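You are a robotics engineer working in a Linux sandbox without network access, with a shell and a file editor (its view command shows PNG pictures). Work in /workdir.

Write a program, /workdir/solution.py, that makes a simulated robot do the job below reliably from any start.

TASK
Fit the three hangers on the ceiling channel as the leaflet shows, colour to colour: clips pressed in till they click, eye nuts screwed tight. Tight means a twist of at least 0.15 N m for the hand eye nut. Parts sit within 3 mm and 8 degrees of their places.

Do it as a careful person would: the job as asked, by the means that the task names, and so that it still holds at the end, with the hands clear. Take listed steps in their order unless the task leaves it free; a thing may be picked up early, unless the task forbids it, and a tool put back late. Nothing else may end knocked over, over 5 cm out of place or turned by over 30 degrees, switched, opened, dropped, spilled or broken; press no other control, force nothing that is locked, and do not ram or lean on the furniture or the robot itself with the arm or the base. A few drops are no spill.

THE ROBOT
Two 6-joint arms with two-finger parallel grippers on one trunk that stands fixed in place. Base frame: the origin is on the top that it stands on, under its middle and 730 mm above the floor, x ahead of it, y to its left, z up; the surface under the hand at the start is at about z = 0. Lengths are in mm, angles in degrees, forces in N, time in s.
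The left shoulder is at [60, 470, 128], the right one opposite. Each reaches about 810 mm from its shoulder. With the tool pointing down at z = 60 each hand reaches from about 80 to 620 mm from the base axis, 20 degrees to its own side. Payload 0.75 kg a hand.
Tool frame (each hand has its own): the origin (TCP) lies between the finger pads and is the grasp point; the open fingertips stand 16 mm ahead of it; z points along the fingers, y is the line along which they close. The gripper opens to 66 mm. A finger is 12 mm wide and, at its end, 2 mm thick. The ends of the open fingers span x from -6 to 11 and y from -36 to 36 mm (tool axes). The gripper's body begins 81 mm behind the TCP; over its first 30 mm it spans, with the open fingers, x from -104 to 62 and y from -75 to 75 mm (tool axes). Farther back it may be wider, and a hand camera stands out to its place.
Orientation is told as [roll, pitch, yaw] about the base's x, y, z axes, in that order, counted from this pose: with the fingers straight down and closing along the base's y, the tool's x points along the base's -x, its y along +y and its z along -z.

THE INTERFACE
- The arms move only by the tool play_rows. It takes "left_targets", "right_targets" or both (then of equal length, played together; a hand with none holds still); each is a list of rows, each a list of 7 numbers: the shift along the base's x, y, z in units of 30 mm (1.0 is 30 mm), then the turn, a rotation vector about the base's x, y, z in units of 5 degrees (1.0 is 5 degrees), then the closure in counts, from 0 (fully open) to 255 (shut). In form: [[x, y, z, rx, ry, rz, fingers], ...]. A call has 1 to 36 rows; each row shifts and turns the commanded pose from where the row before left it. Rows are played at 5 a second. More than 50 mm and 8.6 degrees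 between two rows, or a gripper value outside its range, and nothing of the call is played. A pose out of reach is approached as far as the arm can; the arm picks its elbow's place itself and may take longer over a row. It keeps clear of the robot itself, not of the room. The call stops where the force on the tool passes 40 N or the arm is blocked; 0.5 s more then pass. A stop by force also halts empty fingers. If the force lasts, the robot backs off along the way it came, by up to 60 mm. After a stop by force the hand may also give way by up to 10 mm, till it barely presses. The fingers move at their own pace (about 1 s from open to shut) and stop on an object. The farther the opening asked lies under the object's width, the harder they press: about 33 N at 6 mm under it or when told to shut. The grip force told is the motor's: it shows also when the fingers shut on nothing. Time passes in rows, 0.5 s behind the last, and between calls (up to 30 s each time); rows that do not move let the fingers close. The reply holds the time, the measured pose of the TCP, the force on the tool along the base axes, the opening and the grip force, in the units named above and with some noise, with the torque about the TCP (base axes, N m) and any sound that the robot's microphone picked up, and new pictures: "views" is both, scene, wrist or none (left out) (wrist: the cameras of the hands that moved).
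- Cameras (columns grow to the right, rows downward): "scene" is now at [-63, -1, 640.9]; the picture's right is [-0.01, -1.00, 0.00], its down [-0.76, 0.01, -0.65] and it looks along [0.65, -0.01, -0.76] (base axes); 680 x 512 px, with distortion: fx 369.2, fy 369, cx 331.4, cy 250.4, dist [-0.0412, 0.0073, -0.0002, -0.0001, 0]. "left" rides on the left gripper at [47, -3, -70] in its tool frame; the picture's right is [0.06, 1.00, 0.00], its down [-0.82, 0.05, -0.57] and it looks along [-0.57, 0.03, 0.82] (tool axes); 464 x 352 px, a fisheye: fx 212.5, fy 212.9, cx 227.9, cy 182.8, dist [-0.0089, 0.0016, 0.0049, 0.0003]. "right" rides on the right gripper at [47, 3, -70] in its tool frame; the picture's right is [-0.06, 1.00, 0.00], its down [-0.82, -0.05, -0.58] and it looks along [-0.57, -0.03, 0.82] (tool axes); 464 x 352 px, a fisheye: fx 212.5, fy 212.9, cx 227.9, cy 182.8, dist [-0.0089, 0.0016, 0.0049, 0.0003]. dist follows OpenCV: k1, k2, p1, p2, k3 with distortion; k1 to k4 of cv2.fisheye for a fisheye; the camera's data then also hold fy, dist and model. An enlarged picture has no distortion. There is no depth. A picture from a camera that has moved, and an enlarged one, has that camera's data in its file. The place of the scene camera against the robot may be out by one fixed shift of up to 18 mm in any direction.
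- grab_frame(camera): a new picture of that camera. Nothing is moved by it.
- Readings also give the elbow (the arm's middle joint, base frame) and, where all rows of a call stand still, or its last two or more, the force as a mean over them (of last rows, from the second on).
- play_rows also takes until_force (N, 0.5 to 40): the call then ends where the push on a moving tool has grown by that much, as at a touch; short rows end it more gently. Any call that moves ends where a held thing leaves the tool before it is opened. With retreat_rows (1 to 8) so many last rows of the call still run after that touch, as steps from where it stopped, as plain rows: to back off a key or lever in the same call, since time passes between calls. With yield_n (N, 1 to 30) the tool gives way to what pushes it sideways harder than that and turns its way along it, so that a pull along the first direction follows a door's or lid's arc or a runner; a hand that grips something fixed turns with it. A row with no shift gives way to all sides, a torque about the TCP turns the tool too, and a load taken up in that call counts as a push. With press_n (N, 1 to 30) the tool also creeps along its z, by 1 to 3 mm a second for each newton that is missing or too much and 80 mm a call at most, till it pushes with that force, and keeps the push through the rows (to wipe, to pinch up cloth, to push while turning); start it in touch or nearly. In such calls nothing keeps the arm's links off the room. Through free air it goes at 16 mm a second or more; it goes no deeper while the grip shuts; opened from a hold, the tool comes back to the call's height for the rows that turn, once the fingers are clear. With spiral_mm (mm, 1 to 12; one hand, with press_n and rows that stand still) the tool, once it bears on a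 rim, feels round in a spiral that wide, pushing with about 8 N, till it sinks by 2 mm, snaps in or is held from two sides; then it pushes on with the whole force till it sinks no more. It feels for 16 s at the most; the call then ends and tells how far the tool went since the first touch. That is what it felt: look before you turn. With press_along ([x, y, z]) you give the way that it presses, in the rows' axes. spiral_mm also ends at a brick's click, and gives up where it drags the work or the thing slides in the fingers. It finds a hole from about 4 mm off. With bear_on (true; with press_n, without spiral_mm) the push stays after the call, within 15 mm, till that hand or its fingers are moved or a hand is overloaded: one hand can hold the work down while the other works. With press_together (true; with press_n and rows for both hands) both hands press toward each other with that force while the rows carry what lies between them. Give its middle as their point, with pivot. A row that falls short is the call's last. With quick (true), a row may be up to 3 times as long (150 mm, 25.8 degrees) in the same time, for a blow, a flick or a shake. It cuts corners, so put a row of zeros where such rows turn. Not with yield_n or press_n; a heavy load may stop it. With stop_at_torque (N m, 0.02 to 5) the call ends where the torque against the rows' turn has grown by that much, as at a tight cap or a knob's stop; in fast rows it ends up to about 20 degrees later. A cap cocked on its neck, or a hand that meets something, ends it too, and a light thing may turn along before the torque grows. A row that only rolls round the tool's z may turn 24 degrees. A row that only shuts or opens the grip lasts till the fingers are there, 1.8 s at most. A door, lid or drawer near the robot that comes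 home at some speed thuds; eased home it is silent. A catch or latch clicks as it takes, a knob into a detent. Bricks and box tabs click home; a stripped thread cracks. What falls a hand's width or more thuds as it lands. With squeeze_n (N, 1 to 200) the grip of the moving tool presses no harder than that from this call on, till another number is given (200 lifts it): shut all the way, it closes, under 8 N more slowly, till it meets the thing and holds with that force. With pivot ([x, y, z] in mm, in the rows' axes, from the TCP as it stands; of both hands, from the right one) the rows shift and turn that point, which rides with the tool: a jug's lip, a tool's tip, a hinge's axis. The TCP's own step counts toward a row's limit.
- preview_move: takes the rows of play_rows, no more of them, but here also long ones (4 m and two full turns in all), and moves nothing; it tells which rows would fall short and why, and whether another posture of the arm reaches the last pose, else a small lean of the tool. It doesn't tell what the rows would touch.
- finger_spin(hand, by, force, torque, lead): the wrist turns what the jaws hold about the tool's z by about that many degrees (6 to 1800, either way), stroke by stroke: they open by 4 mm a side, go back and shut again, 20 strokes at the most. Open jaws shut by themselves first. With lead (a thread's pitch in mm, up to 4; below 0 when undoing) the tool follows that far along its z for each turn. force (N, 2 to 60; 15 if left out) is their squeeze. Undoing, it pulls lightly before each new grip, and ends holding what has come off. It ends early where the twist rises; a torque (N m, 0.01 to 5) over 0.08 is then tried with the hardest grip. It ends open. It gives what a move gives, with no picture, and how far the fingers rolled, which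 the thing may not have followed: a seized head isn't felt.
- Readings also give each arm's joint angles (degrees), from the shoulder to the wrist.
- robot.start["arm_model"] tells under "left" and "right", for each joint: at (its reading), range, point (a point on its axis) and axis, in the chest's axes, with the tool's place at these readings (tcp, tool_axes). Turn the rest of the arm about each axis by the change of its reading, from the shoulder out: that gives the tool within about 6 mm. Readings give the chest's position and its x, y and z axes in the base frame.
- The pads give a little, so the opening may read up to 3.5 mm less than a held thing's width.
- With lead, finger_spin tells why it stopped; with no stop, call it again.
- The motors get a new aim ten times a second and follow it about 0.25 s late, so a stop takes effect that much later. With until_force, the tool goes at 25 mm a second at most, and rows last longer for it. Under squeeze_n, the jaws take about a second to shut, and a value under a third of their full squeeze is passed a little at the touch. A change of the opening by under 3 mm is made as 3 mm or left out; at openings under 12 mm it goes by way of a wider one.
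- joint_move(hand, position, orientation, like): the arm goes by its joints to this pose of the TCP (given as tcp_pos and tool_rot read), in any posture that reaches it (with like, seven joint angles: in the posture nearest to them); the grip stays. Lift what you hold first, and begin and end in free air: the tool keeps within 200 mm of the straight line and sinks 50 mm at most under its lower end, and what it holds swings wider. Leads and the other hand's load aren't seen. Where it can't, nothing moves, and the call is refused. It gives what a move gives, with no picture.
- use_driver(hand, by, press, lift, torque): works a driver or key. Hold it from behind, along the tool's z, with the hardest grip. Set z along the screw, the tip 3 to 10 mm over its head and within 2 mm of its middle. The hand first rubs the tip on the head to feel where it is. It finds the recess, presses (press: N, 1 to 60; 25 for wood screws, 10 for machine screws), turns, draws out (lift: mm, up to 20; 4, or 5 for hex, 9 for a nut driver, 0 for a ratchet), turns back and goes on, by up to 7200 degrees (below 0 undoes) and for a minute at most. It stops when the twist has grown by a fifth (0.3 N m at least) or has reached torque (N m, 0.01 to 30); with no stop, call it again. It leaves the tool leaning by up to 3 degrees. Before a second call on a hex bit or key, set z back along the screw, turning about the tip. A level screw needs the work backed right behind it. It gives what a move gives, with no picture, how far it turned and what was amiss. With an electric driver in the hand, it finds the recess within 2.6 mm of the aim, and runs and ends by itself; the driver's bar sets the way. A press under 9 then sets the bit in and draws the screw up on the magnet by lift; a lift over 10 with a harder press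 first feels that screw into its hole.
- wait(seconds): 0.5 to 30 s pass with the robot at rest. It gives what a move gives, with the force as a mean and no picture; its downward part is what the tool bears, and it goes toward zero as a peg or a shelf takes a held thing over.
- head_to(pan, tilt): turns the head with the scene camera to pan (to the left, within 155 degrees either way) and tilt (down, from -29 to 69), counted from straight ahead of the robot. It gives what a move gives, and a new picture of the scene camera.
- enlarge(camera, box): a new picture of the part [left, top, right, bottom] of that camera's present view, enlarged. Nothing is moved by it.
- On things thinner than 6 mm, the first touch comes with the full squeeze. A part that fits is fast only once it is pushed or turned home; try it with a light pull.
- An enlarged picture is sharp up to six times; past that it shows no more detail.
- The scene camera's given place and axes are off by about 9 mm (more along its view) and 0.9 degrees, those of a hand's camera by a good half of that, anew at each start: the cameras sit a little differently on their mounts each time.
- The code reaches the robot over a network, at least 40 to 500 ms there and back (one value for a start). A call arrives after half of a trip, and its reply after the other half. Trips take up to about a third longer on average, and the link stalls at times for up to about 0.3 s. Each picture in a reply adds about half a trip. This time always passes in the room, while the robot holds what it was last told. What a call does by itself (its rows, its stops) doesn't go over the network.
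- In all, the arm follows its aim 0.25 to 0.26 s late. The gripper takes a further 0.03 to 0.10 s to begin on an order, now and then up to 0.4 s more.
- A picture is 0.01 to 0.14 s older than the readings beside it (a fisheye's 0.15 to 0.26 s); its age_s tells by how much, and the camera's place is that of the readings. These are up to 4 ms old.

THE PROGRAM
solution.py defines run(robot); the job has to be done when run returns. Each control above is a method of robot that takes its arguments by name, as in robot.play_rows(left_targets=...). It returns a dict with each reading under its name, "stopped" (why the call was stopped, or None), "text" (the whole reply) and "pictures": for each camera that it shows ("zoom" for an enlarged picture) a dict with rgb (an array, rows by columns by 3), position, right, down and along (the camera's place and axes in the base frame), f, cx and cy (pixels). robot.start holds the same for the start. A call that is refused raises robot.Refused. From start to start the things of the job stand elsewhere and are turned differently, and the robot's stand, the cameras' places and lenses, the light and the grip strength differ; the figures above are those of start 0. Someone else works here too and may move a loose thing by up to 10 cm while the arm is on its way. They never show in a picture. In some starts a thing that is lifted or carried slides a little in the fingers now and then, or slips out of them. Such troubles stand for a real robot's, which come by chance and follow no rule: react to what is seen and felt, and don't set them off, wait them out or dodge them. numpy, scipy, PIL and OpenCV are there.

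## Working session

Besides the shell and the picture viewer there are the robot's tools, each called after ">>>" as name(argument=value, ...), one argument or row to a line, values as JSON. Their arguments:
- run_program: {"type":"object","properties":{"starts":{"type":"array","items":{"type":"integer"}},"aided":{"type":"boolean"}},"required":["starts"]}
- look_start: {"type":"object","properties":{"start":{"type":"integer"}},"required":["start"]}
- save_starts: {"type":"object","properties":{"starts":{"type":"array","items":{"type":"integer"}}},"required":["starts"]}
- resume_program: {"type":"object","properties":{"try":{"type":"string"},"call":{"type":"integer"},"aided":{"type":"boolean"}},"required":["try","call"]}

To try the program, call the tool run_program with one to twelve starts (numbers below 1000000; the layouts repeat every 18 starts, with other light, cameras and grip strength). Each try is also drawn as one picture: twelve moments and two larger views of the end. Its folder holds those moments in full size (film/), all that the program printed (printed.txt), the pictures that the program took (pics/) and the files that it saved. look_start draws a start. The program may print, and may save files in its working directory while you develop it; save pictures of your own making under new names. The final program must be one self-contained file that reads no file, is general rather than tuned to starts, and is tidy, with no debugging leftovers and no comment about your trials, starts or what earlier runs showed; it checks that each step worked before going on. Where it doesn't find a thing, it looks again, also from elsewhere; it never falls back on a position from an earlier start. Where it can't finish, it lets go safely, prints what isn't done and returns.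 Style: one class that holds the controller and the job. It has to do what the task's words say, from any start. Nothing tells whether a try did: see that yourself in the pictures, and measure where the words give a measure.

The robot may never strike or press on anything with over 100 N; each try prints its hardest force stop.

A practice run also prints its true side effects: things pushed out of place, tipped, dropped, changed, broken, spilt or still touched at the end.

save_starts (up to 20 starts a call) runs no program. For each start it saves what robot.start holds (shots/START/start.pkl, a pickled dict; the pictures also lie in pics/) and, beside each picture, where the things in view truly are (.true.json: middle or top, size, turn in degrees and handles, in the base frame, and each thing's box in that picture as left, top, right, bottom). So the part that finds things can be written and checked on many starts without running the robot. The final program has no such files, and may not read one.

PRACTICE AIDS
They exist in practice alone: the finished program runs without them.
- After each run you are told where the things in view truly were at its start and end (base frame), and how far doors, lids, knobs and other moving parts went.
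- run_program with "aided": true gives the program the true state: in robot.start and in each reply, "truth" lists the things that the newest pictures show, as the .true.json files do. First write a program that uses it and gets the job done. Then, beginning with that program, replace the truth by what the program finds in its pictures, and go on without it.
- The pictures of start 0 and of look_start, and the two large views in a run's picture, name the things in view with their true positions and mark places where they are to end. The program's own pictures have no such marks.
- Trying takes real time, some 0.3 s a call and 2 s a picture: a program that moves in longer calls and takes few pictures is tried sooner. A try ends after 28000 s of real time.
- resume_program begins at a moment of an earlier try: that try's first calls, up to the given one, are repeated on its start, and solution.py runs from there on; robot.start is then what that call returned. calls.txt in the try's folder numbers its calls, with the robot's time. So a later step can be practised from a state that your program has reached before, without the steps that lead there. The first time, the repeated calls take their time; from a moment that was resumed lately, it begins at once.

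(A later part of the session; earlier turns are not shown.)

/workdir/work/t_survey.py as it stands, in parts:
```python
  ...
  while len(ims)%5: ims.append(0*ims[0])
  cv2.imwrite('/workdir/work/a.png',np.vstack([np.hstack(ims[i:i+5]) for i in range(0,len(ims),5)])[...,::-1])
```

>>> run_program(
  starts=[67,69,70,71,72,77,80,81,86,87],
)

```text
start 67: the program ran to its end; ended at 1732 s after 953 calls; force stops 0; side effects: none; picture: runs/056_start67/film.png
truly, at the start (base frame, mm): rubber damper middle [491.0, -23.0, 28.0], turned 21.0 degrees; rubber damper middle [357.0, -120.0, 28.0], turned 62.0 degrees; rubber damper middle [419.0, 56.0, 28.0], turned 65.0 degrees; hanger clip middle [207.0, 70.0, 36.0], turned 20.0 degrees; hand eye nut middle [184.0, -147.0, 18.0], turned -28.0 degrees; hanger clip middle [358.0, 320.0, 36.0], turned 90.0 degrees; hand eye nut middle [338.0, -509.0, 18.0], turned 177.0 degrees; hanger clip middle [382.0, 190.0, 36.0], turned -173.0 degrees; hand eye nut middle [448.0, -422.0, 22.0], turned -135.0 degrees; orange work t-shirt middle [542.0, 449.0, 44.0], its own corners (two of the hem, then the upper outer ends) [[550.0, 355.0, 4.0], [523.0, 459.0, 2.0], [671.0, 368.0, 12.0], [483.0, 380.0, 1.0]], the middle of its top edge [574.0, 559.0, 4.0], 12% lying open; ceiling channel middle [278.0, -93.0, 24.0], turned -90.0 degrees; hanger kit board middle [348.0, -93.0, 14.0], turned -90.0 degrees; hanger leaflet middle [620.0, -93.0, 133.0], turned -90.0 degrees
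truly, at the end (base frame, mm): rubber damper middle [278.0, 16.0, 52.0], turned 52.0 degrees; rubber damper middle [278.0, -93.0, 52.0], turned 64.0 degrees; rubber damper middle [277.0, -203.0, 52.0], turned -13.0 degrees; hanger clip middle [278.0, 17.0, 46.0], turned -90.0 degrees; hand eye nut middle [278.0, 17.0, 105.0], turned 179.0 degrees; hanger clip middle [278.0, -93.0, 46.0], turned 90.0 degrees; hand eye nut middle [278.0, -93.0, 105.0], turned -34.0 degrees; hanger clip middle [278.0, -203.0, 46.0], turned -90.0 degrees; hand eye nut middle [278.0, -203.0, 105.0], turned -30.0 degrees; orange work t-shirt middle [542.0, 449.0, 44.0], its own corners (two of the hem, then the upper outer ends) [[550.0, 355.0, 4.0], [523.0, 459.0, 2.0], [671.0, 368.0, 12.0], [483.0, 380.0, 1.0]], the middle of its top edge [574.0, 559.0, 4.0], 12% lying open
green clip: the clip has slipped
green nut: the nut is no longer where it was seen
blue nut: the nut does not show between the fingers as it should
red nut: the nut has slipped
the nut is out of the fingers
blue nut: the nut has slipped
the nut is out of the fingers
all three hangers are fitted and their nuts are tight

start 69: the program ran to its end; ended at 1721 s after 850 calls; force stops 0; side effects: none; picture: runs/056_start69/film.png
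truly, at the start (base frame, mm): rubber damper middle [439.0, 73.0, 28.0], turned -146.0 degrees; rubber damper middle [383.0, -179.0, 28.0], turned 103.0 degrees; rubber damper middle [431.0, -258.0, 28.0], turned 169.0 degrees; hanger clip middle [125.0, 125.0, 29.0], turned 63.0 degrees; hand eye nut middle [164.0, -133.0, 12.0], turned -22.0 degrees; hanger clip middle [357.0, 344.0, 36.0], turned -180.0 degrees; hand eye nut middle [374.0, -337.0, 22.0], turned 145.0 degrees; hanger clip middle [351.0, 211.0, 36.0], turned -139.0 degrees; hand eye nut middle [384.0, -464.0, 20.0], turned -46.0 degrees; orange work t-shirt middle [542.0, 499.0, 44.0], its own corners (two of the hem, then the upper outer ends) [[550.0, 405.0, 4.0], [523.0, 509.0, 2.0], [671.0, 418.0, 12.0], [483.0, 430.0, 1.0]], the middle of its top edge [574.0, 609.0, 4.0], 12% lying open; ceiling channel middle [278.0, -43.0, 24.0], turned -90.0 degrees; hanger kit board middle [348.0, -43.0, 14.0], turned -90.0 degrees
truly, at the end (base frame, mm): rubber damper middle [278.0, 68.0, 52.0], turned -177.0 degrees; rubber damper middle [278.0, -43.0, 52.0], turned 120.0 degrees; rubber damper middle [277.0, -153.0, 52.0], turned -173.0 degrees; hanger clip middle [278.0, 67.0, 46.0], turned 89.0 degrees; hand eye nut middle [278.0, -43.0, 105.0], turned -179.0 degrees; hanger clip middle [278.0, -43.0, 46.0], turned 90.0 degrees; hand eye nut middle [278.0, -153.0, 105.0], turned -12.0 degrees; hanger clip middle [278.0, -153.0, 46.0], turned -90.0 degrees; hand eye nut middle [278.0, 67.0, 105.0], turned -147.0 degrees; orange work t-shirt middle [542.0, 499.0, 44.0], its own corners (two of the hem, then the upper outer ends) [[550.0, 405.0, 4.0], [523.0, 509.0, 2.0], [671.0, 418.0, 12.0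], [483.0, 430.0, 1.0]], the middle of its top edge [574.0, 609.0, 4.0], 12% lying open
blue clip: the clip has slipped
the clip is out of the fingers
red clip: the clip has slipped
the clip is out of the fingers
green nut: the nut has slipped
the nut is out of the fingers
green nut: the nut has slipped
the nut is out of the fingers
all three hangers are fitted and their nuts are tight

start 70: the program ran to its end; ended at 1665 s after 836 calls; force stops 0; side effects: none; picture: runs/056_start70/film.png
truly, at the start (base frame, mm): rubber damper middle [398.0, 51.0, 28.0], turned -163.0 degrees; rubber damper middle [348.0, -106.0, 28.0], turned -30.0 degrees; rubber damper middle [424.0, -115.0, 28.0], turned -178.0 degrees; hanger clip middle [204.0, 74.0, 36.0], turned 159.0 degrees; hand eye nut middle [175.0, -153.0, 17.0], turned 129.0 degrees; hanger clip middle [379.0, 338.0, 33.0], turned 161.0 degrees; hand eye nut middle [313.0, -372.0, 22.0], turned 126.0 degrees; hanger clip middle [477.0, 149.0, 36.0], turned 146.0 degrees; hand eye nut middle [335.0, -472.0, 22.0], turned 146.0 degrees; orange work t-shirt middle [542.0, 449.0, 44.0], its own corners (two of the hem, then the upper outer ends) [[550.0, 355.0, 4.0], [523.0, 459.0, 2.0], [671.0, 368.0, 12.0], [483.0, 380.0, 1.0]], the middle of its top edge [574.0, 559.0, 4.0], 12% lying open; ceiling channel middle [278.0, -93.0, 24.0], turned -90.0 degrees
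truly, at the end (base frame, mm): rubber damper middle [278.0, 17.0, 52.0], turned -164.0 degrees; rubber damper middle [278.0, -94.0, 52.0], turned -11.0 degrees; rubber damper middle [277.0, -204.0, 52.0], turned -177.0 degrees; hanger clip middle [278.0, 16.0, 46.0], turned 90.0 degrees; hand eye nut middle [278.0, -94.0, 105.0], turned 140.0 degrees; hanger clip middle [278.0, -94.0, 46.0], turned 90.0 degrees; hand eye nut middle [278.0, -204.0, 105.0], turned -49.0 degrees; hanger clip middle [278.0, -204.0, 46.0], turned -90.0 degrees; hand eye nut middle [278.0, 16.0, 105.0], turned -17.0 degrees; orange work t-shirt middle [542.0, 449.0, 44.0], its own corners (two of the hem, then the upper outer ends) [[550.0, 355.0, 4.0], [523.0, 459.0, 2.0], [671.0, 368.0, 12.0], [483.0, 380.0, 1.0]], the middle of its top edge [574.0, 559.0, 4.0], 12% lying open
green nut: the nut sits askew in the fingers
all three hangers are fitted and their nuts are tight

start 71: the program ran to its end; ended at 1468 s after 758 calls; force stops 0; side effects: none; picture: runs/056_start71/film.png
truly, at the start (base frame, mm): rubber damper middle [384.0, 103.0, 28.0], turned 48.0 degrees; rubber damper middle [443.0, -299.0, 28.0], turned -51.0 degrees; rubber damper middle [469.0, 101.0, 28.0], turned 71.0 degrees; hanger clip middle [215.0, -3.0, 36.0], turned 170.0 degrees; hand eye nut middle [285.0, -390.0, 22.0], turned 176.0 degrees; hanger clip middle [382.0, 240.0, 36.0], turned 82.0 degrees; hand eye nut middle [380.0, -438.0, 22.0], turned 23.0 degrees; hanger clip middle [355.0, 178.0, 36.0], turned 69.0 degrees; hand eye nut middle [383.0, -356.0, 22.0], turned -157.0 degrees; orange work t-shirt middle [542.0, 449.0, 44.0], its own corners (two of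 the hem, then the upper outer ends) [[550.0, 355.0, 4.0], [523.0, 459.0, 2.0], [671.0, 368.0, 12.0], [483.0, 380.0, 1.0]], the middle of its top edge [574.0, 559.0, 4.0], 12% lying open; ceiling channel middle [278.0, -93.0, 24.0], turned -90.0 degrees; hanger kit board middle [348.0, -93.0, 14.0], turned -90.0 degrees
truly, at the end (base frame, mm): rubber damper middle [278.0, 17.0, 52.0], turned 35.0 degrees; rubber damper middle [278.0, -94.0, 52.0], turned -3.0 degrees; rubber damper middle [277.0, -204.0, 52.0], turned 24.0 degrees; hanger clip middle [278.0, 16.0, 46.0], turned 90.0 degrees; hand eye nut middle [278.0, -94.0, 105.0], turned 168.0 degrees; hanger clip middle [278.0, -94.0, 46.0], turned -90.0 degrees; hand eye nut middle [278.0, -204.0, 105.0], turned -54.0 degrees; hanger clip middle [278.0, -204.0, 46.0], turned 90.0 degrees; hand eye nut middle [278.0, 16.0, 105.0], turned 144.0 degrees; orange work t-shirt middle [542.0, 449.0, 44.0], its own corners (two of the hem, then the upper outer ends) [[550.0, 355.0, 4.0], [523.0, 459.0, 2.0], [671.0, 368.0, 12.0], [483.0, 380.0, 1.0]], the middle of its top edge [574.0, 559.0, 4.0], 12% lying open
blue damper: the damper is no longer where it was seen
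red damper: the damper has slipped
the damper is out of the fingers
all three hangers are fitted and their nuts are tight

start 72: the program ran to its end; ended at 1786 s after 867 calls; force stops 0; side effects: none; picture: runs/056_start72/film.png
truly, at the start (base frame, mm): rubber damper middle [464.0, -3.0, 28.0], turned -147.0 degrees; rubber damper middle [481.0, -89.0, 28.0], turned 97.0 degrees; rubber damper middle [469.0, -243.0, 28.0], turned 107.0 degrees; hanger clip middle [192.0, 176.0, 36.0], turned 179.0 degrees; hand eye nut middle [226.0, -336.0, 22.0], turned -23.0 degrees; hanger clip middle [402.0, 357.0, 29.0], turned -5.0 degrees; hand eye nut middle [376.0, -440.0, 22.0], turned -175.0 degrees; hanger clip middle [431.0, 144.0, 36.0], turned 39.0 degrees; hand eye nut middle [343.0, -349.0, 22.0], turned -113.0 degrees; orange work t-shirt middle [542.0, 449.0, 44.0], its own corners (two of the hem, then the upper outer ends) [[550.0, 355.0, 4.0], [523.0, 459.0, 2.0], [671.0, 368.0, 12.0], [483.0, 380.0, 1.0]], the middle of its top edge [574.0, 559.0, 4.0], 12% lying open
truly, at the end (base frame, mm): rubber damper middle [278.0, 17.0, 52.0], turned -122.0 degrees; rubber damper middle [278.0, -94.0, 52.0], turned 114.0 degrees; rubber damper middle [277.0, -204.0, 52.0], turned 106.0 degrees; hanger clip middle [278.0, 16.0, 46.0], turned 90.0 degrees; hand eye nut middle [278.0, -94.0, 105.0], turned 168.0 degrees; hanger clip middle [278.0, -94.0, 46.0], turned -90.0 degrees; hand eye nut middle [278.0, 16.0, 105.0], turned -4.0 degrees; hanger clip middle [278.0, -204.0, 46.0], turned 89.0 degrees; hand eye nut middle [278.0, -204.0, 105.0], turned 174.0 degrees; orange work t-shirt middle [542.0, 449.0, 44.0],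 its own corners (two of the hem, then the upper outer ends) [[550.0, 355.0, 4.0], [523.0, 459.0, 2.0], [671.0, 368.0, 12.0], [483.0, 380.0, 1.0]], the middle of its top edge [574.0, 559.0, 4.0], 12% lying open
blue clip: the clip has slipped
red clip: the clip has slipped
the clip is out of the fingers
green nut: the nut is no longer where it was seen
all three hangers are fitted and their nuts are tight

start 77: the program ran to its end; ended at 1959 s after 873 calls; force stops 0; side effects: none; picture: runs/056_start77/film.png
truly, at the start (base frame, mm): rubber damper middle [431.0, -197.0, 28.0], turned 150.0 degrees; rubber damper middle [468.0, -141.0, 28.0], turned -35.0 degrees; rubber damper middle [365.0, -52.0, 28.0], turned -4.0 degrees; hanger clip middle [183.0, 153.0, 36.0], turned -113.0 degrees; hand eye nut middle [191.0, -363.0, 22.0], turned 4.0 degrees; hanger clip middle [365.0, 303.0, 36.0], turned -154.0 degrees; hand eye nut middle [325.0, -363.0, 22.0], turned 116.0 degrees; hanger clip middle [328.0, 197.0, 36.0], turned 155.0 degrees; hand eye nut middle [455.0, -347.0, 22.0], turned 138.0 degrees; orange work t-shirt middle [542.0, 449.0, 44.0], its own corners (two of the hem, then the upper outer ends) [[550.0, 355.0, 4.0], [523.0, 459.0, 2.0], [671.0, 368.0, 12.0], [483.0, 380.0, 1.0]], the middle of its top edge [574.0, 559.0, 4.0], 12% lying open
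truly, at the end (base frame, mm): rubber damper middle [277.0, 16.0, 52.0], turned -130.0 degrees; rubber damper middle [277.0, -94.0, 52.0], turned -6.0 degrees; rubber damper middle [277.0, -204.0, 52.0], turned -19.0 degrees; hanger clip middle [278.0, 16.0, 46.0], turned -91.0 degrees; hand eye nut middle [278.0, -204.0, 105.0], turned -20.0 degrees; hanger clip middle [278.0, -94.0, 46.0], turned -90.0 degrees; hand eye nut middle [278.0, -94.0, 105.0], turned -23.0 degrees; hanger clip middle [278.0, -204.0, 46.0], turned -90.0 degrees; hand eye nut middle [278.0, 16.0, 105.0], turned 172.0 degrees; orange work t-shirt middle [542.0, 449.0, 44.0], its own corners (two of the hem, then the upper outer ends) [[550.0, 355.0, 4.0], [523.0, 459.0, 2.0], [671.0, 368.0, 12.0], [483.0, 380.0, 1.0]], the middle of its top edge [574.0, 559.0, 4.0], 12% lying open
blue clip: the clip is no longer where it was seen
blue clip: the clip has slipped
the clip is out of the fingers
green nut: the nut sits askew in the fingers
drawing back: the nut has slipped
the nut is out of the fingers
all three hangers are fitted and their nuts are tight

start 80: the program ran to its end; ended at 1391 s after 759 calls; force stops 0; side effects: none; picture: runs/056_start80/film.png
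truly, at the start (base frame, mm): rubber damper middle [340.0, 27.0, 28.0], turned -174.0 degrees; rubber damper middle [432.0, -25.0, 28.0], turned -77.0 degrees; rubber damper middle [361.0, 76.0, 28.0], turned 44.0 degrees; hanger clip middle [266.0, 140.0, 36.0], turned 134.0 degrees; hand eye nut middle [244.0, -315.0, 26.0], turned 26.0 degrees; hanger clip middle [433.0, 280.0, 36.0], turned -75.0 degrees; hand eye nut middle [302.0, -411.0, 22.0], turned -82.0 degrees; hanger clip middle [484.0, 179.0, 36.0], turned 43.0 degrees; hand eye nut middle [364.0, -445.0, 22.0], turned -71.0 degrees; orange work t-shirt middle [542.0, 449.0, 44.0], its own corners (two of the hem, then the upper outer ends) [[550.0, 355.0, 4.0], [523.0, 459.0, 2.0], [671.0, 368.0, 12.0], [483.0, 380.0, 1.0]], the middle of its top edge [574.0, 559.0, 4.0], 12% lying open; ceiling channel middle [278.0, -93.0, 24.0], turned -90.0 degrees; hanger kit board middle [348.0, -93.0, 14.0], turned -90.0 degrees; hanger leaflet middle [620.0, -93.0, 133.0], turned -90.0 degrees
truly, at the end (base frame, mm): rubber damper middle [278.0, 17.0, 52.0], turned -175.0 degrees; rubber damper middle [277.0, -94.0, 52.0], turned -78.0 degrees; rubber damper middle [277.0, -204.0, 52.0], turned -15.0 degrees; hanger clip middle [278.0, 16.0, 46.0], turned 90.0 degrees; hand eye nut middle [278.0, 16.0, 105.0], turned -1.0 degrees; hanger clip middle [278.0, -94.0, 46.0], turned -90.0 degrees; hand eye nut middle [278.0, -94.0, 105.0], turned 142.0 degrees; hanger clip middle [278.0, -204.0, 46.0], turned 90.0 degrees; hand eye nut middle [278.0, -204.0, 105.0], turned -16.0 degrees; orange work t-shirt middle [542.0, 449.0, 44.0], its own corners (two of the hem, then the upper outer ends) [[550.0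, 355.0, 4.0], [523.0, 459.0, 2.0], [671.0, 368.0, 12.0], [483.0, 380.0, 1.0]], the middle of its top edge [574.0, 559.0, 4.0], 12% lying open
all three hangers are fitted and their nuts are tight

start 81: the program ran to its end; ended at 1575 s after 818 calls; force stops 0; side effects: none; picture: runs/056_start81/film.png
truly, at the start (base frame, mm): rubber damper middle [428.0, -150.0, 28.0], turned -100.0 degrees; rubber damper middle [457.0, 55.0, 28.0], turned -122.0 degrees; rubber damper middle [364.0, -2.0, 28.0], turned 23.0 degrees; hanger clip middle [259.0, 133.0, 36.0], turned 147.0 degrees; hand eye nut middle [185.0, -349.0, 18.0], turned -136.0 degrees; hanger clip middle [325.0, 333.0, 35.0], turned 126.0 degrees; hand eye nut middle [404.0, -379.0, 22.0], turned -114.0 degrees; hanger clip middle [329.0, 172.0, 36.0], turned -167.0 degrees; hand eye nut middle [481.0, -369.0, 22.0], turned 93.0 degrees; orange work t-shirt middle [542.0, 449.0, 44.0], its own corners (two of the hem, then the upper outer ends) [[550.0, 355.0, 4.0], [523.0, 459.0, 2.0], [671.0, 368.0, 12.0], [483.0, 380.0, 1.0]], the middle of its top edge [574.0, 559.0, 4.0], 12% lying open; ceiling channel middle [278.0, -93.0, 24.0], turned -90.0 degrees; hanger kit board middle [348.0, -93.0, 14.0], turned -90.0 degrees; hanger leaflet middle [620.0, -93.0, 133.0], turned -90.0 degrees
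truly, at the end (base frame, mm): rubber damper middle [278.0, 16.0, 52.0], turned -18.0 degrees; rubber damper middle [278.0, -93.0, 52.0], turned 178.0 degrees; rubber damper middle [277.0, -204.0, 52.0], turned 13.0 degrees; hanger clip middle [278.0, 17.0, 46.0], turned -90.0 degrees; hand eye nut middle [278.0, -203.0, 105.0], turned 156.0 degrees; hanger clip middle [278.0, -93.0, 46.0], turned -90.0 degrees; hand eye nut middle [278.0, 17.0, 105.0], turned -165.0 degrees; hanger clip middle [278.0, -203.0, 46.0], turned -90.0 degrees; hand eye nut middle [278.0, -93.0, 105.0], turned 170.0 degrees; orange work t-shirt middle [542.0, 449.0, 44.0], its own corners (two of the hem, then the upper outer ends) [[550.0, 355.0, 4.0], [523.0, 459.0, 2.0], [671.0, 368.0, 12.0], [483.0, 380.0, 1.0]], the middle of its top edge [574.0, 559.0, 4.0], 12% lying open
all three hangers are fitted and their nuts are tight

start 86: the program ran to its end; ended at 1999 s after 907 calls; force stops 0; side effects: none; picture: runs/056_start86/film.png
truly, at the start (base frame, mm): rubber damper middle [461.0, -87.0, 28.0], turned 39.0 degrees; rubber damper middle [399.0, -277.0, 28.0], turned -163.0 degrees; rubber damper middle [358.0, 81.0, 28.0], turned 164.0 degrees; hanger clip middle [202.0, -164.0, 36.0], turned -55.0 degrees; hand eye nut middle [181.0, -349.0, 16.0], turned 17.0 degrees; hanger clip middle [419.0, 392.0, 29.0], turned -52.0 degrees; hand eye nut middle [450.0, -343.0, 22.0], turned -15.0 degrees; hanger clip middle [463.0, 136.0, 36.0], turned 26.0 degrees; hand eye nut middle [317.0, -320.0, 22.0], turned 125.0 degrees; orange work t-shirt middle [542.0, 449.0, 44.0], its own corners (two of the hem, then the upper outer ends) [[550.0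, 355.0, 4.0], [523.0, 459.0, 2.0], [671.0, 368.0, 12.0], [483.0, 380.0, 1.0]], the middle of its top edge [574.0, 559.0, 4.0], 12% lying open; ceiling channel middle [278.0, -93.0, 24.0], turned -90.0 degrees; hanger kit board middle [348.0, -93.0, 14.0], turned -90.0 degrees
truly, at the end (base frame, mm): rubber damper middle [278.0, 16.0, 52.0], turned 64.0 degrees; rubber damper middle [278.0, -94.0, 52.0], turned -146.0 degrees; rubber damper middle [277.0, -204.0, 52.0], turned 102.0 degrees; hanger clip middle [278.0, 16.0, 46.0], turned -90.0 degrees; hand eye nut middle [278.0, -204.0, 105.0], turned 115.0 degrees; hanger clip middle [278.0, -94.0, 46.0], turned -90.0 degrees; hand eye nut middle [278.0, -94.0, 105.0], turned 165.0 degrees; hanger clip middle [278.0, -204.0, 46.0], turned 90.0 degrees; hand eye nut middle [278.0, 16.0, 105.0], turned 176.0 degrees; orange work t-shirt middle [542.0, 449.0, 44.0], its own corners (two of the hem, then the upper outer ends) [[550.0, 355.0, 4.0], [523.0, 459.0, 2.0], [671.0, 368.0, 12.0], [483.0, 380.0, 1.0]], the middle of its top edge [574.0, 559.0, 4.0], 12% lying open
red nut: the nut is no longer where it was seen
all three hangers are fitted and their nuts are tight

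start 87: the program ran to its end; ended at 1349 s after 725 calls; force stops 0; side effects: none; picture: runs/056_start87/film.png
truly, at the start (base frame, mm): rubber damper middle [439.0, 73.0, 28.0], turned -146.0 degrees; rubber damper middle [383.0, -179.0, 28.0], turned 103.0 degrees; rubber damper middle [431.0, -258.0, 28.0], turned 169.0 degrees; hanger clip middle [125.0, 125.0, 29.0], turned 63.0 degrees; hand eye nut middle [164.0, -133.0, 12.0], turned -22.0 degrees; hanger clip middle [357.0, 344.0, 36.0], turned -180.0 degrees; hand eye nut middle [374.0, -337.0, 22.0], turned 145.0 degrees; hanger clip middle [351.0, 211.0, 36.0], turned -139.0 degrees; hand eye nut middle [384.0, -464.0, 20.0], turned -46.0 degrees; orange work t-shirt middle [542.0, 499.0, 44.0], its own corners (two of the hem, then the upper outer ends) [[550.0, 405.0, 4.0], [523.0, 509.0, 2.0], [671.0, 418.0, 12.0], [483.0, 430.0, 1.0]], the middle of its top edge [574.0, 609.0, 4.0], 12% lying open; ceiling channel middle [278.0, -43.0, 24.0], turned -90.0 degrees; hanger kit board middle [348.0, -43.0, 14.0], turned -90.0 degrees
truly, at the end (base frame, mm): rubber damper middle [278.0, 67.0, 52.0], turned -157.0 degrees; rubber damper middle [278.0, -42.0, 52.0], turned 104.0 degrees; rubber damper middle [277.0, -153.0, 52.0], turned -173.0 degrees; hanger clip middle [278.0, 67.0, 46.0], turned 90.0 degrees; hand eye nut middle [278.0, -43.0, 105.0], turned -5.0 degrees; hanger clip middle [278.0, -43.0, 46.0], turned -90.0 degrees; hand eye nut middle [278.0, -153.0, 105.0], turned -41.0 degrees; hanger clip middle [278.0, -153.0, 46.0], turned 90.0 degrees; hand eye nut middle [278.0, 67.0, 105.0], turned -149.0 degrees; orange work t-shirt middle [542.0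, 499.0, 44.0], its own corners (two of the hem, then the upper outer ends) [[550.0, 405.0, 4.0], [523.0, 509.0, 2.0], [671.0, 418.0, 12.0], [483.0, 430.0, 1.0]], the middle of its top edge [574.0, 609.0, 4.0], 12% lying open
green nut: the nut is no longer where it was seen
all three hangers are fitted and their nuts are tight
```

```bash
cd /workdir; cmp solution.py runs/056_start67/solution.py && echo same && cp solution.py work/good_056.py
python3 - <<'EOF'
import glob,cv2,json,numpy as np
T=[]
for s in (67,69,70,71,72,77,80,81,86,87):
    im=cv2.imread(sorted(glob.glob(f'runs/056_start{s}/film/*.png'))[-1]); h,w=im.shape[:2]
    hsv=cv2.cvtColor(im,cv2.COLOR_BGR2HSV); m=(hsv[...,0]>45)&(hsv[...,0]<85)&(hsv[...,1]>110)&(hsv[...,2]>35); m[:int(h*.42)]=0; m[:,int(w*.7):]=0
    y,x=np.median(np.argwhere(m),0).astype(int)
    c=cv2.resize(im[max(y-65,0):y+35,max(x-40,0):x+140],(540,300),interpolation=cv2.INTER_CUBIC); cv2.putText(c,str(s),(5,22),0,0.8,(0,255,255),2); T.append(c)
T+= [T[0]*0]*2
cv2.imwrite('work/a.png',np.vstack([np.hstack(T[i:i+3]) for i in range(0,12,3)]))
EOF
cat runs/056_start*/printed.txt | sed -E 's/^(green|blue|red) [a-z]+: //; s/(clip|nut|damper)/PART/g' | sort | uniq -c | sort -rn
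grep -n -E "^import|^from|^class |^def run|print\(" solution.py; grep -n -i -E "self\.log|#DEV|pickle|open\(|truth|imwrite|trial run|start [0-9]" solution.py
```

```text
same
     11 the PART has slipped
     10 the PART is out of the fingers
     10 all three hangers are fitted and their PARTs are tight
      6 the PART is no longer where it was seen
      2 the PART sits askew in the fingers
      1 the PART does not show between the fingers as it should
      1 drawing back: the PART has slipped
2:from functools import lru_cache
3:from itertools import cycle, islice, product
4:from types import SimpleNamespace as Record
6:import cv2
7:import numpy as np
8:from scipy.optimize import least_squares
9:from scipy.spatial.transform import Rotation
1170:class Setback(Exception):
1174:class HangerFitter:
2030:        print(f"{step}: {setback}")
2082:            print(f"the {part.kind} is out of the fingers")
2132:            print(f"stopping: {setback}")
2135:        print("not done: " + ", ".join(left) if left else "all three hangers are fitted and their nuts are tight")
2138:def run(robot):
```

View /workdir/work/a.png

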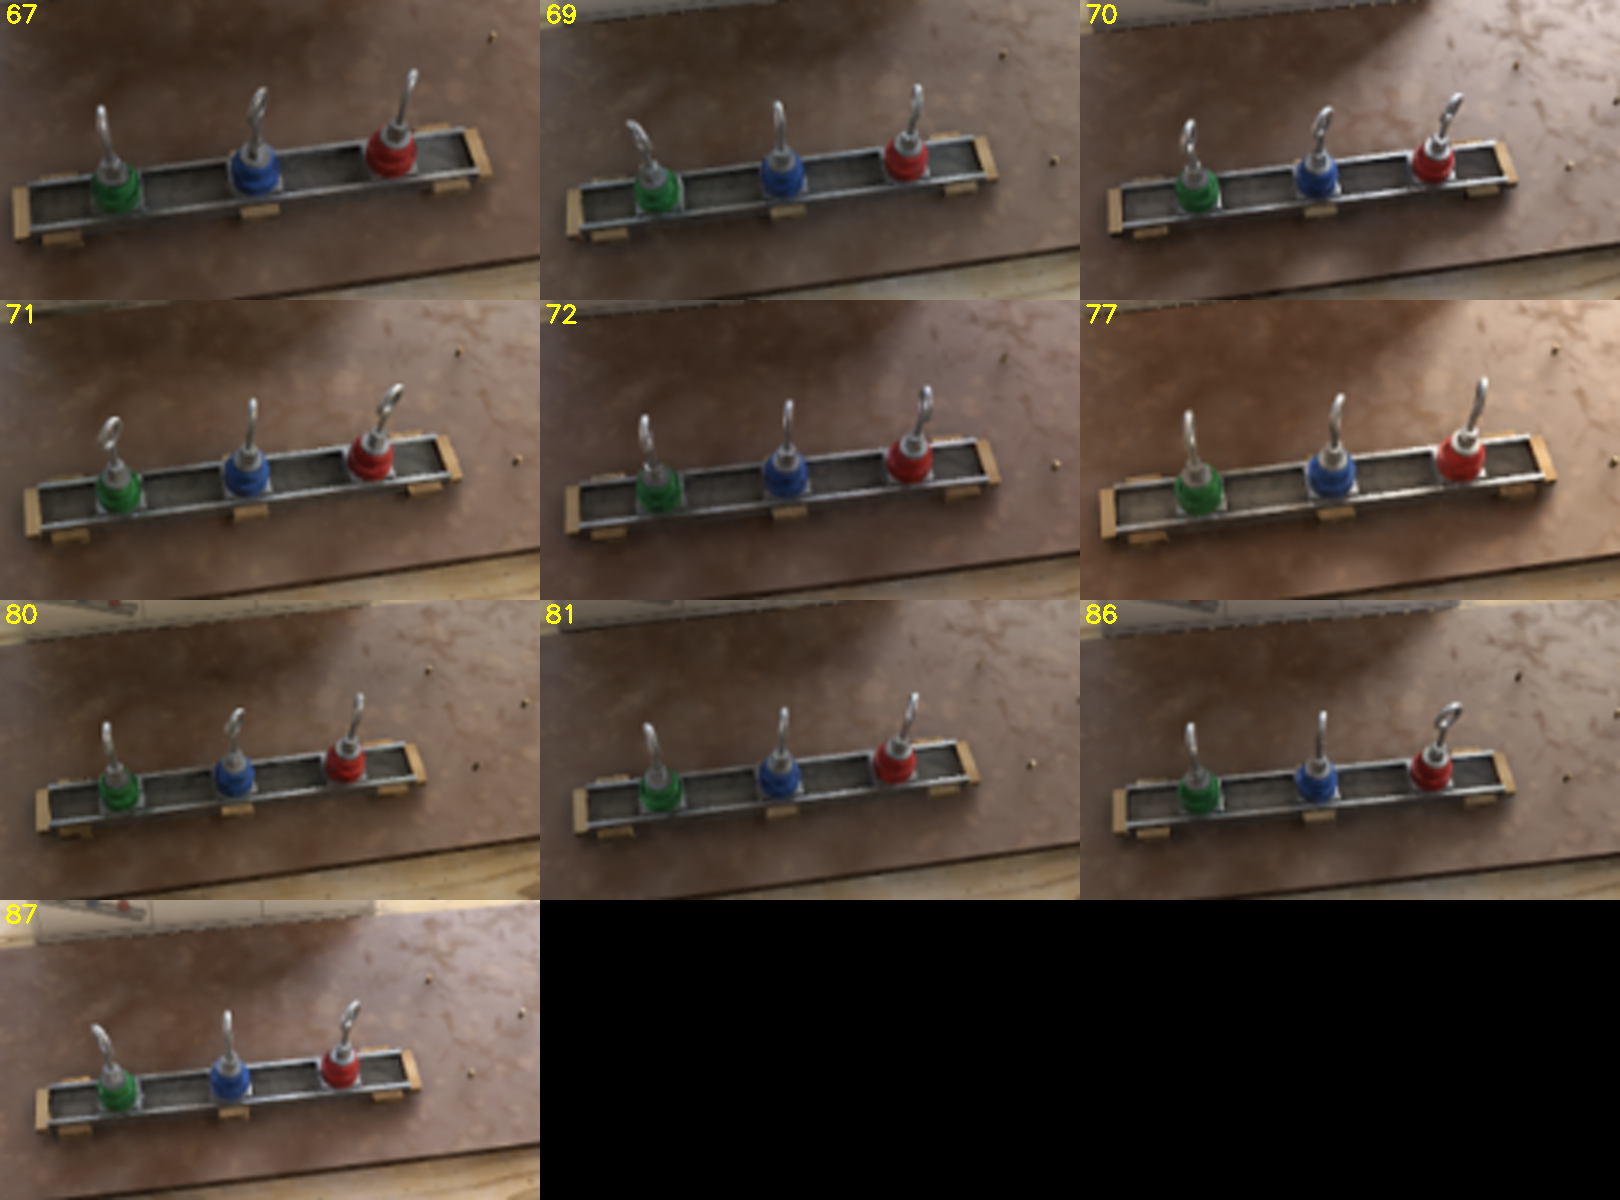

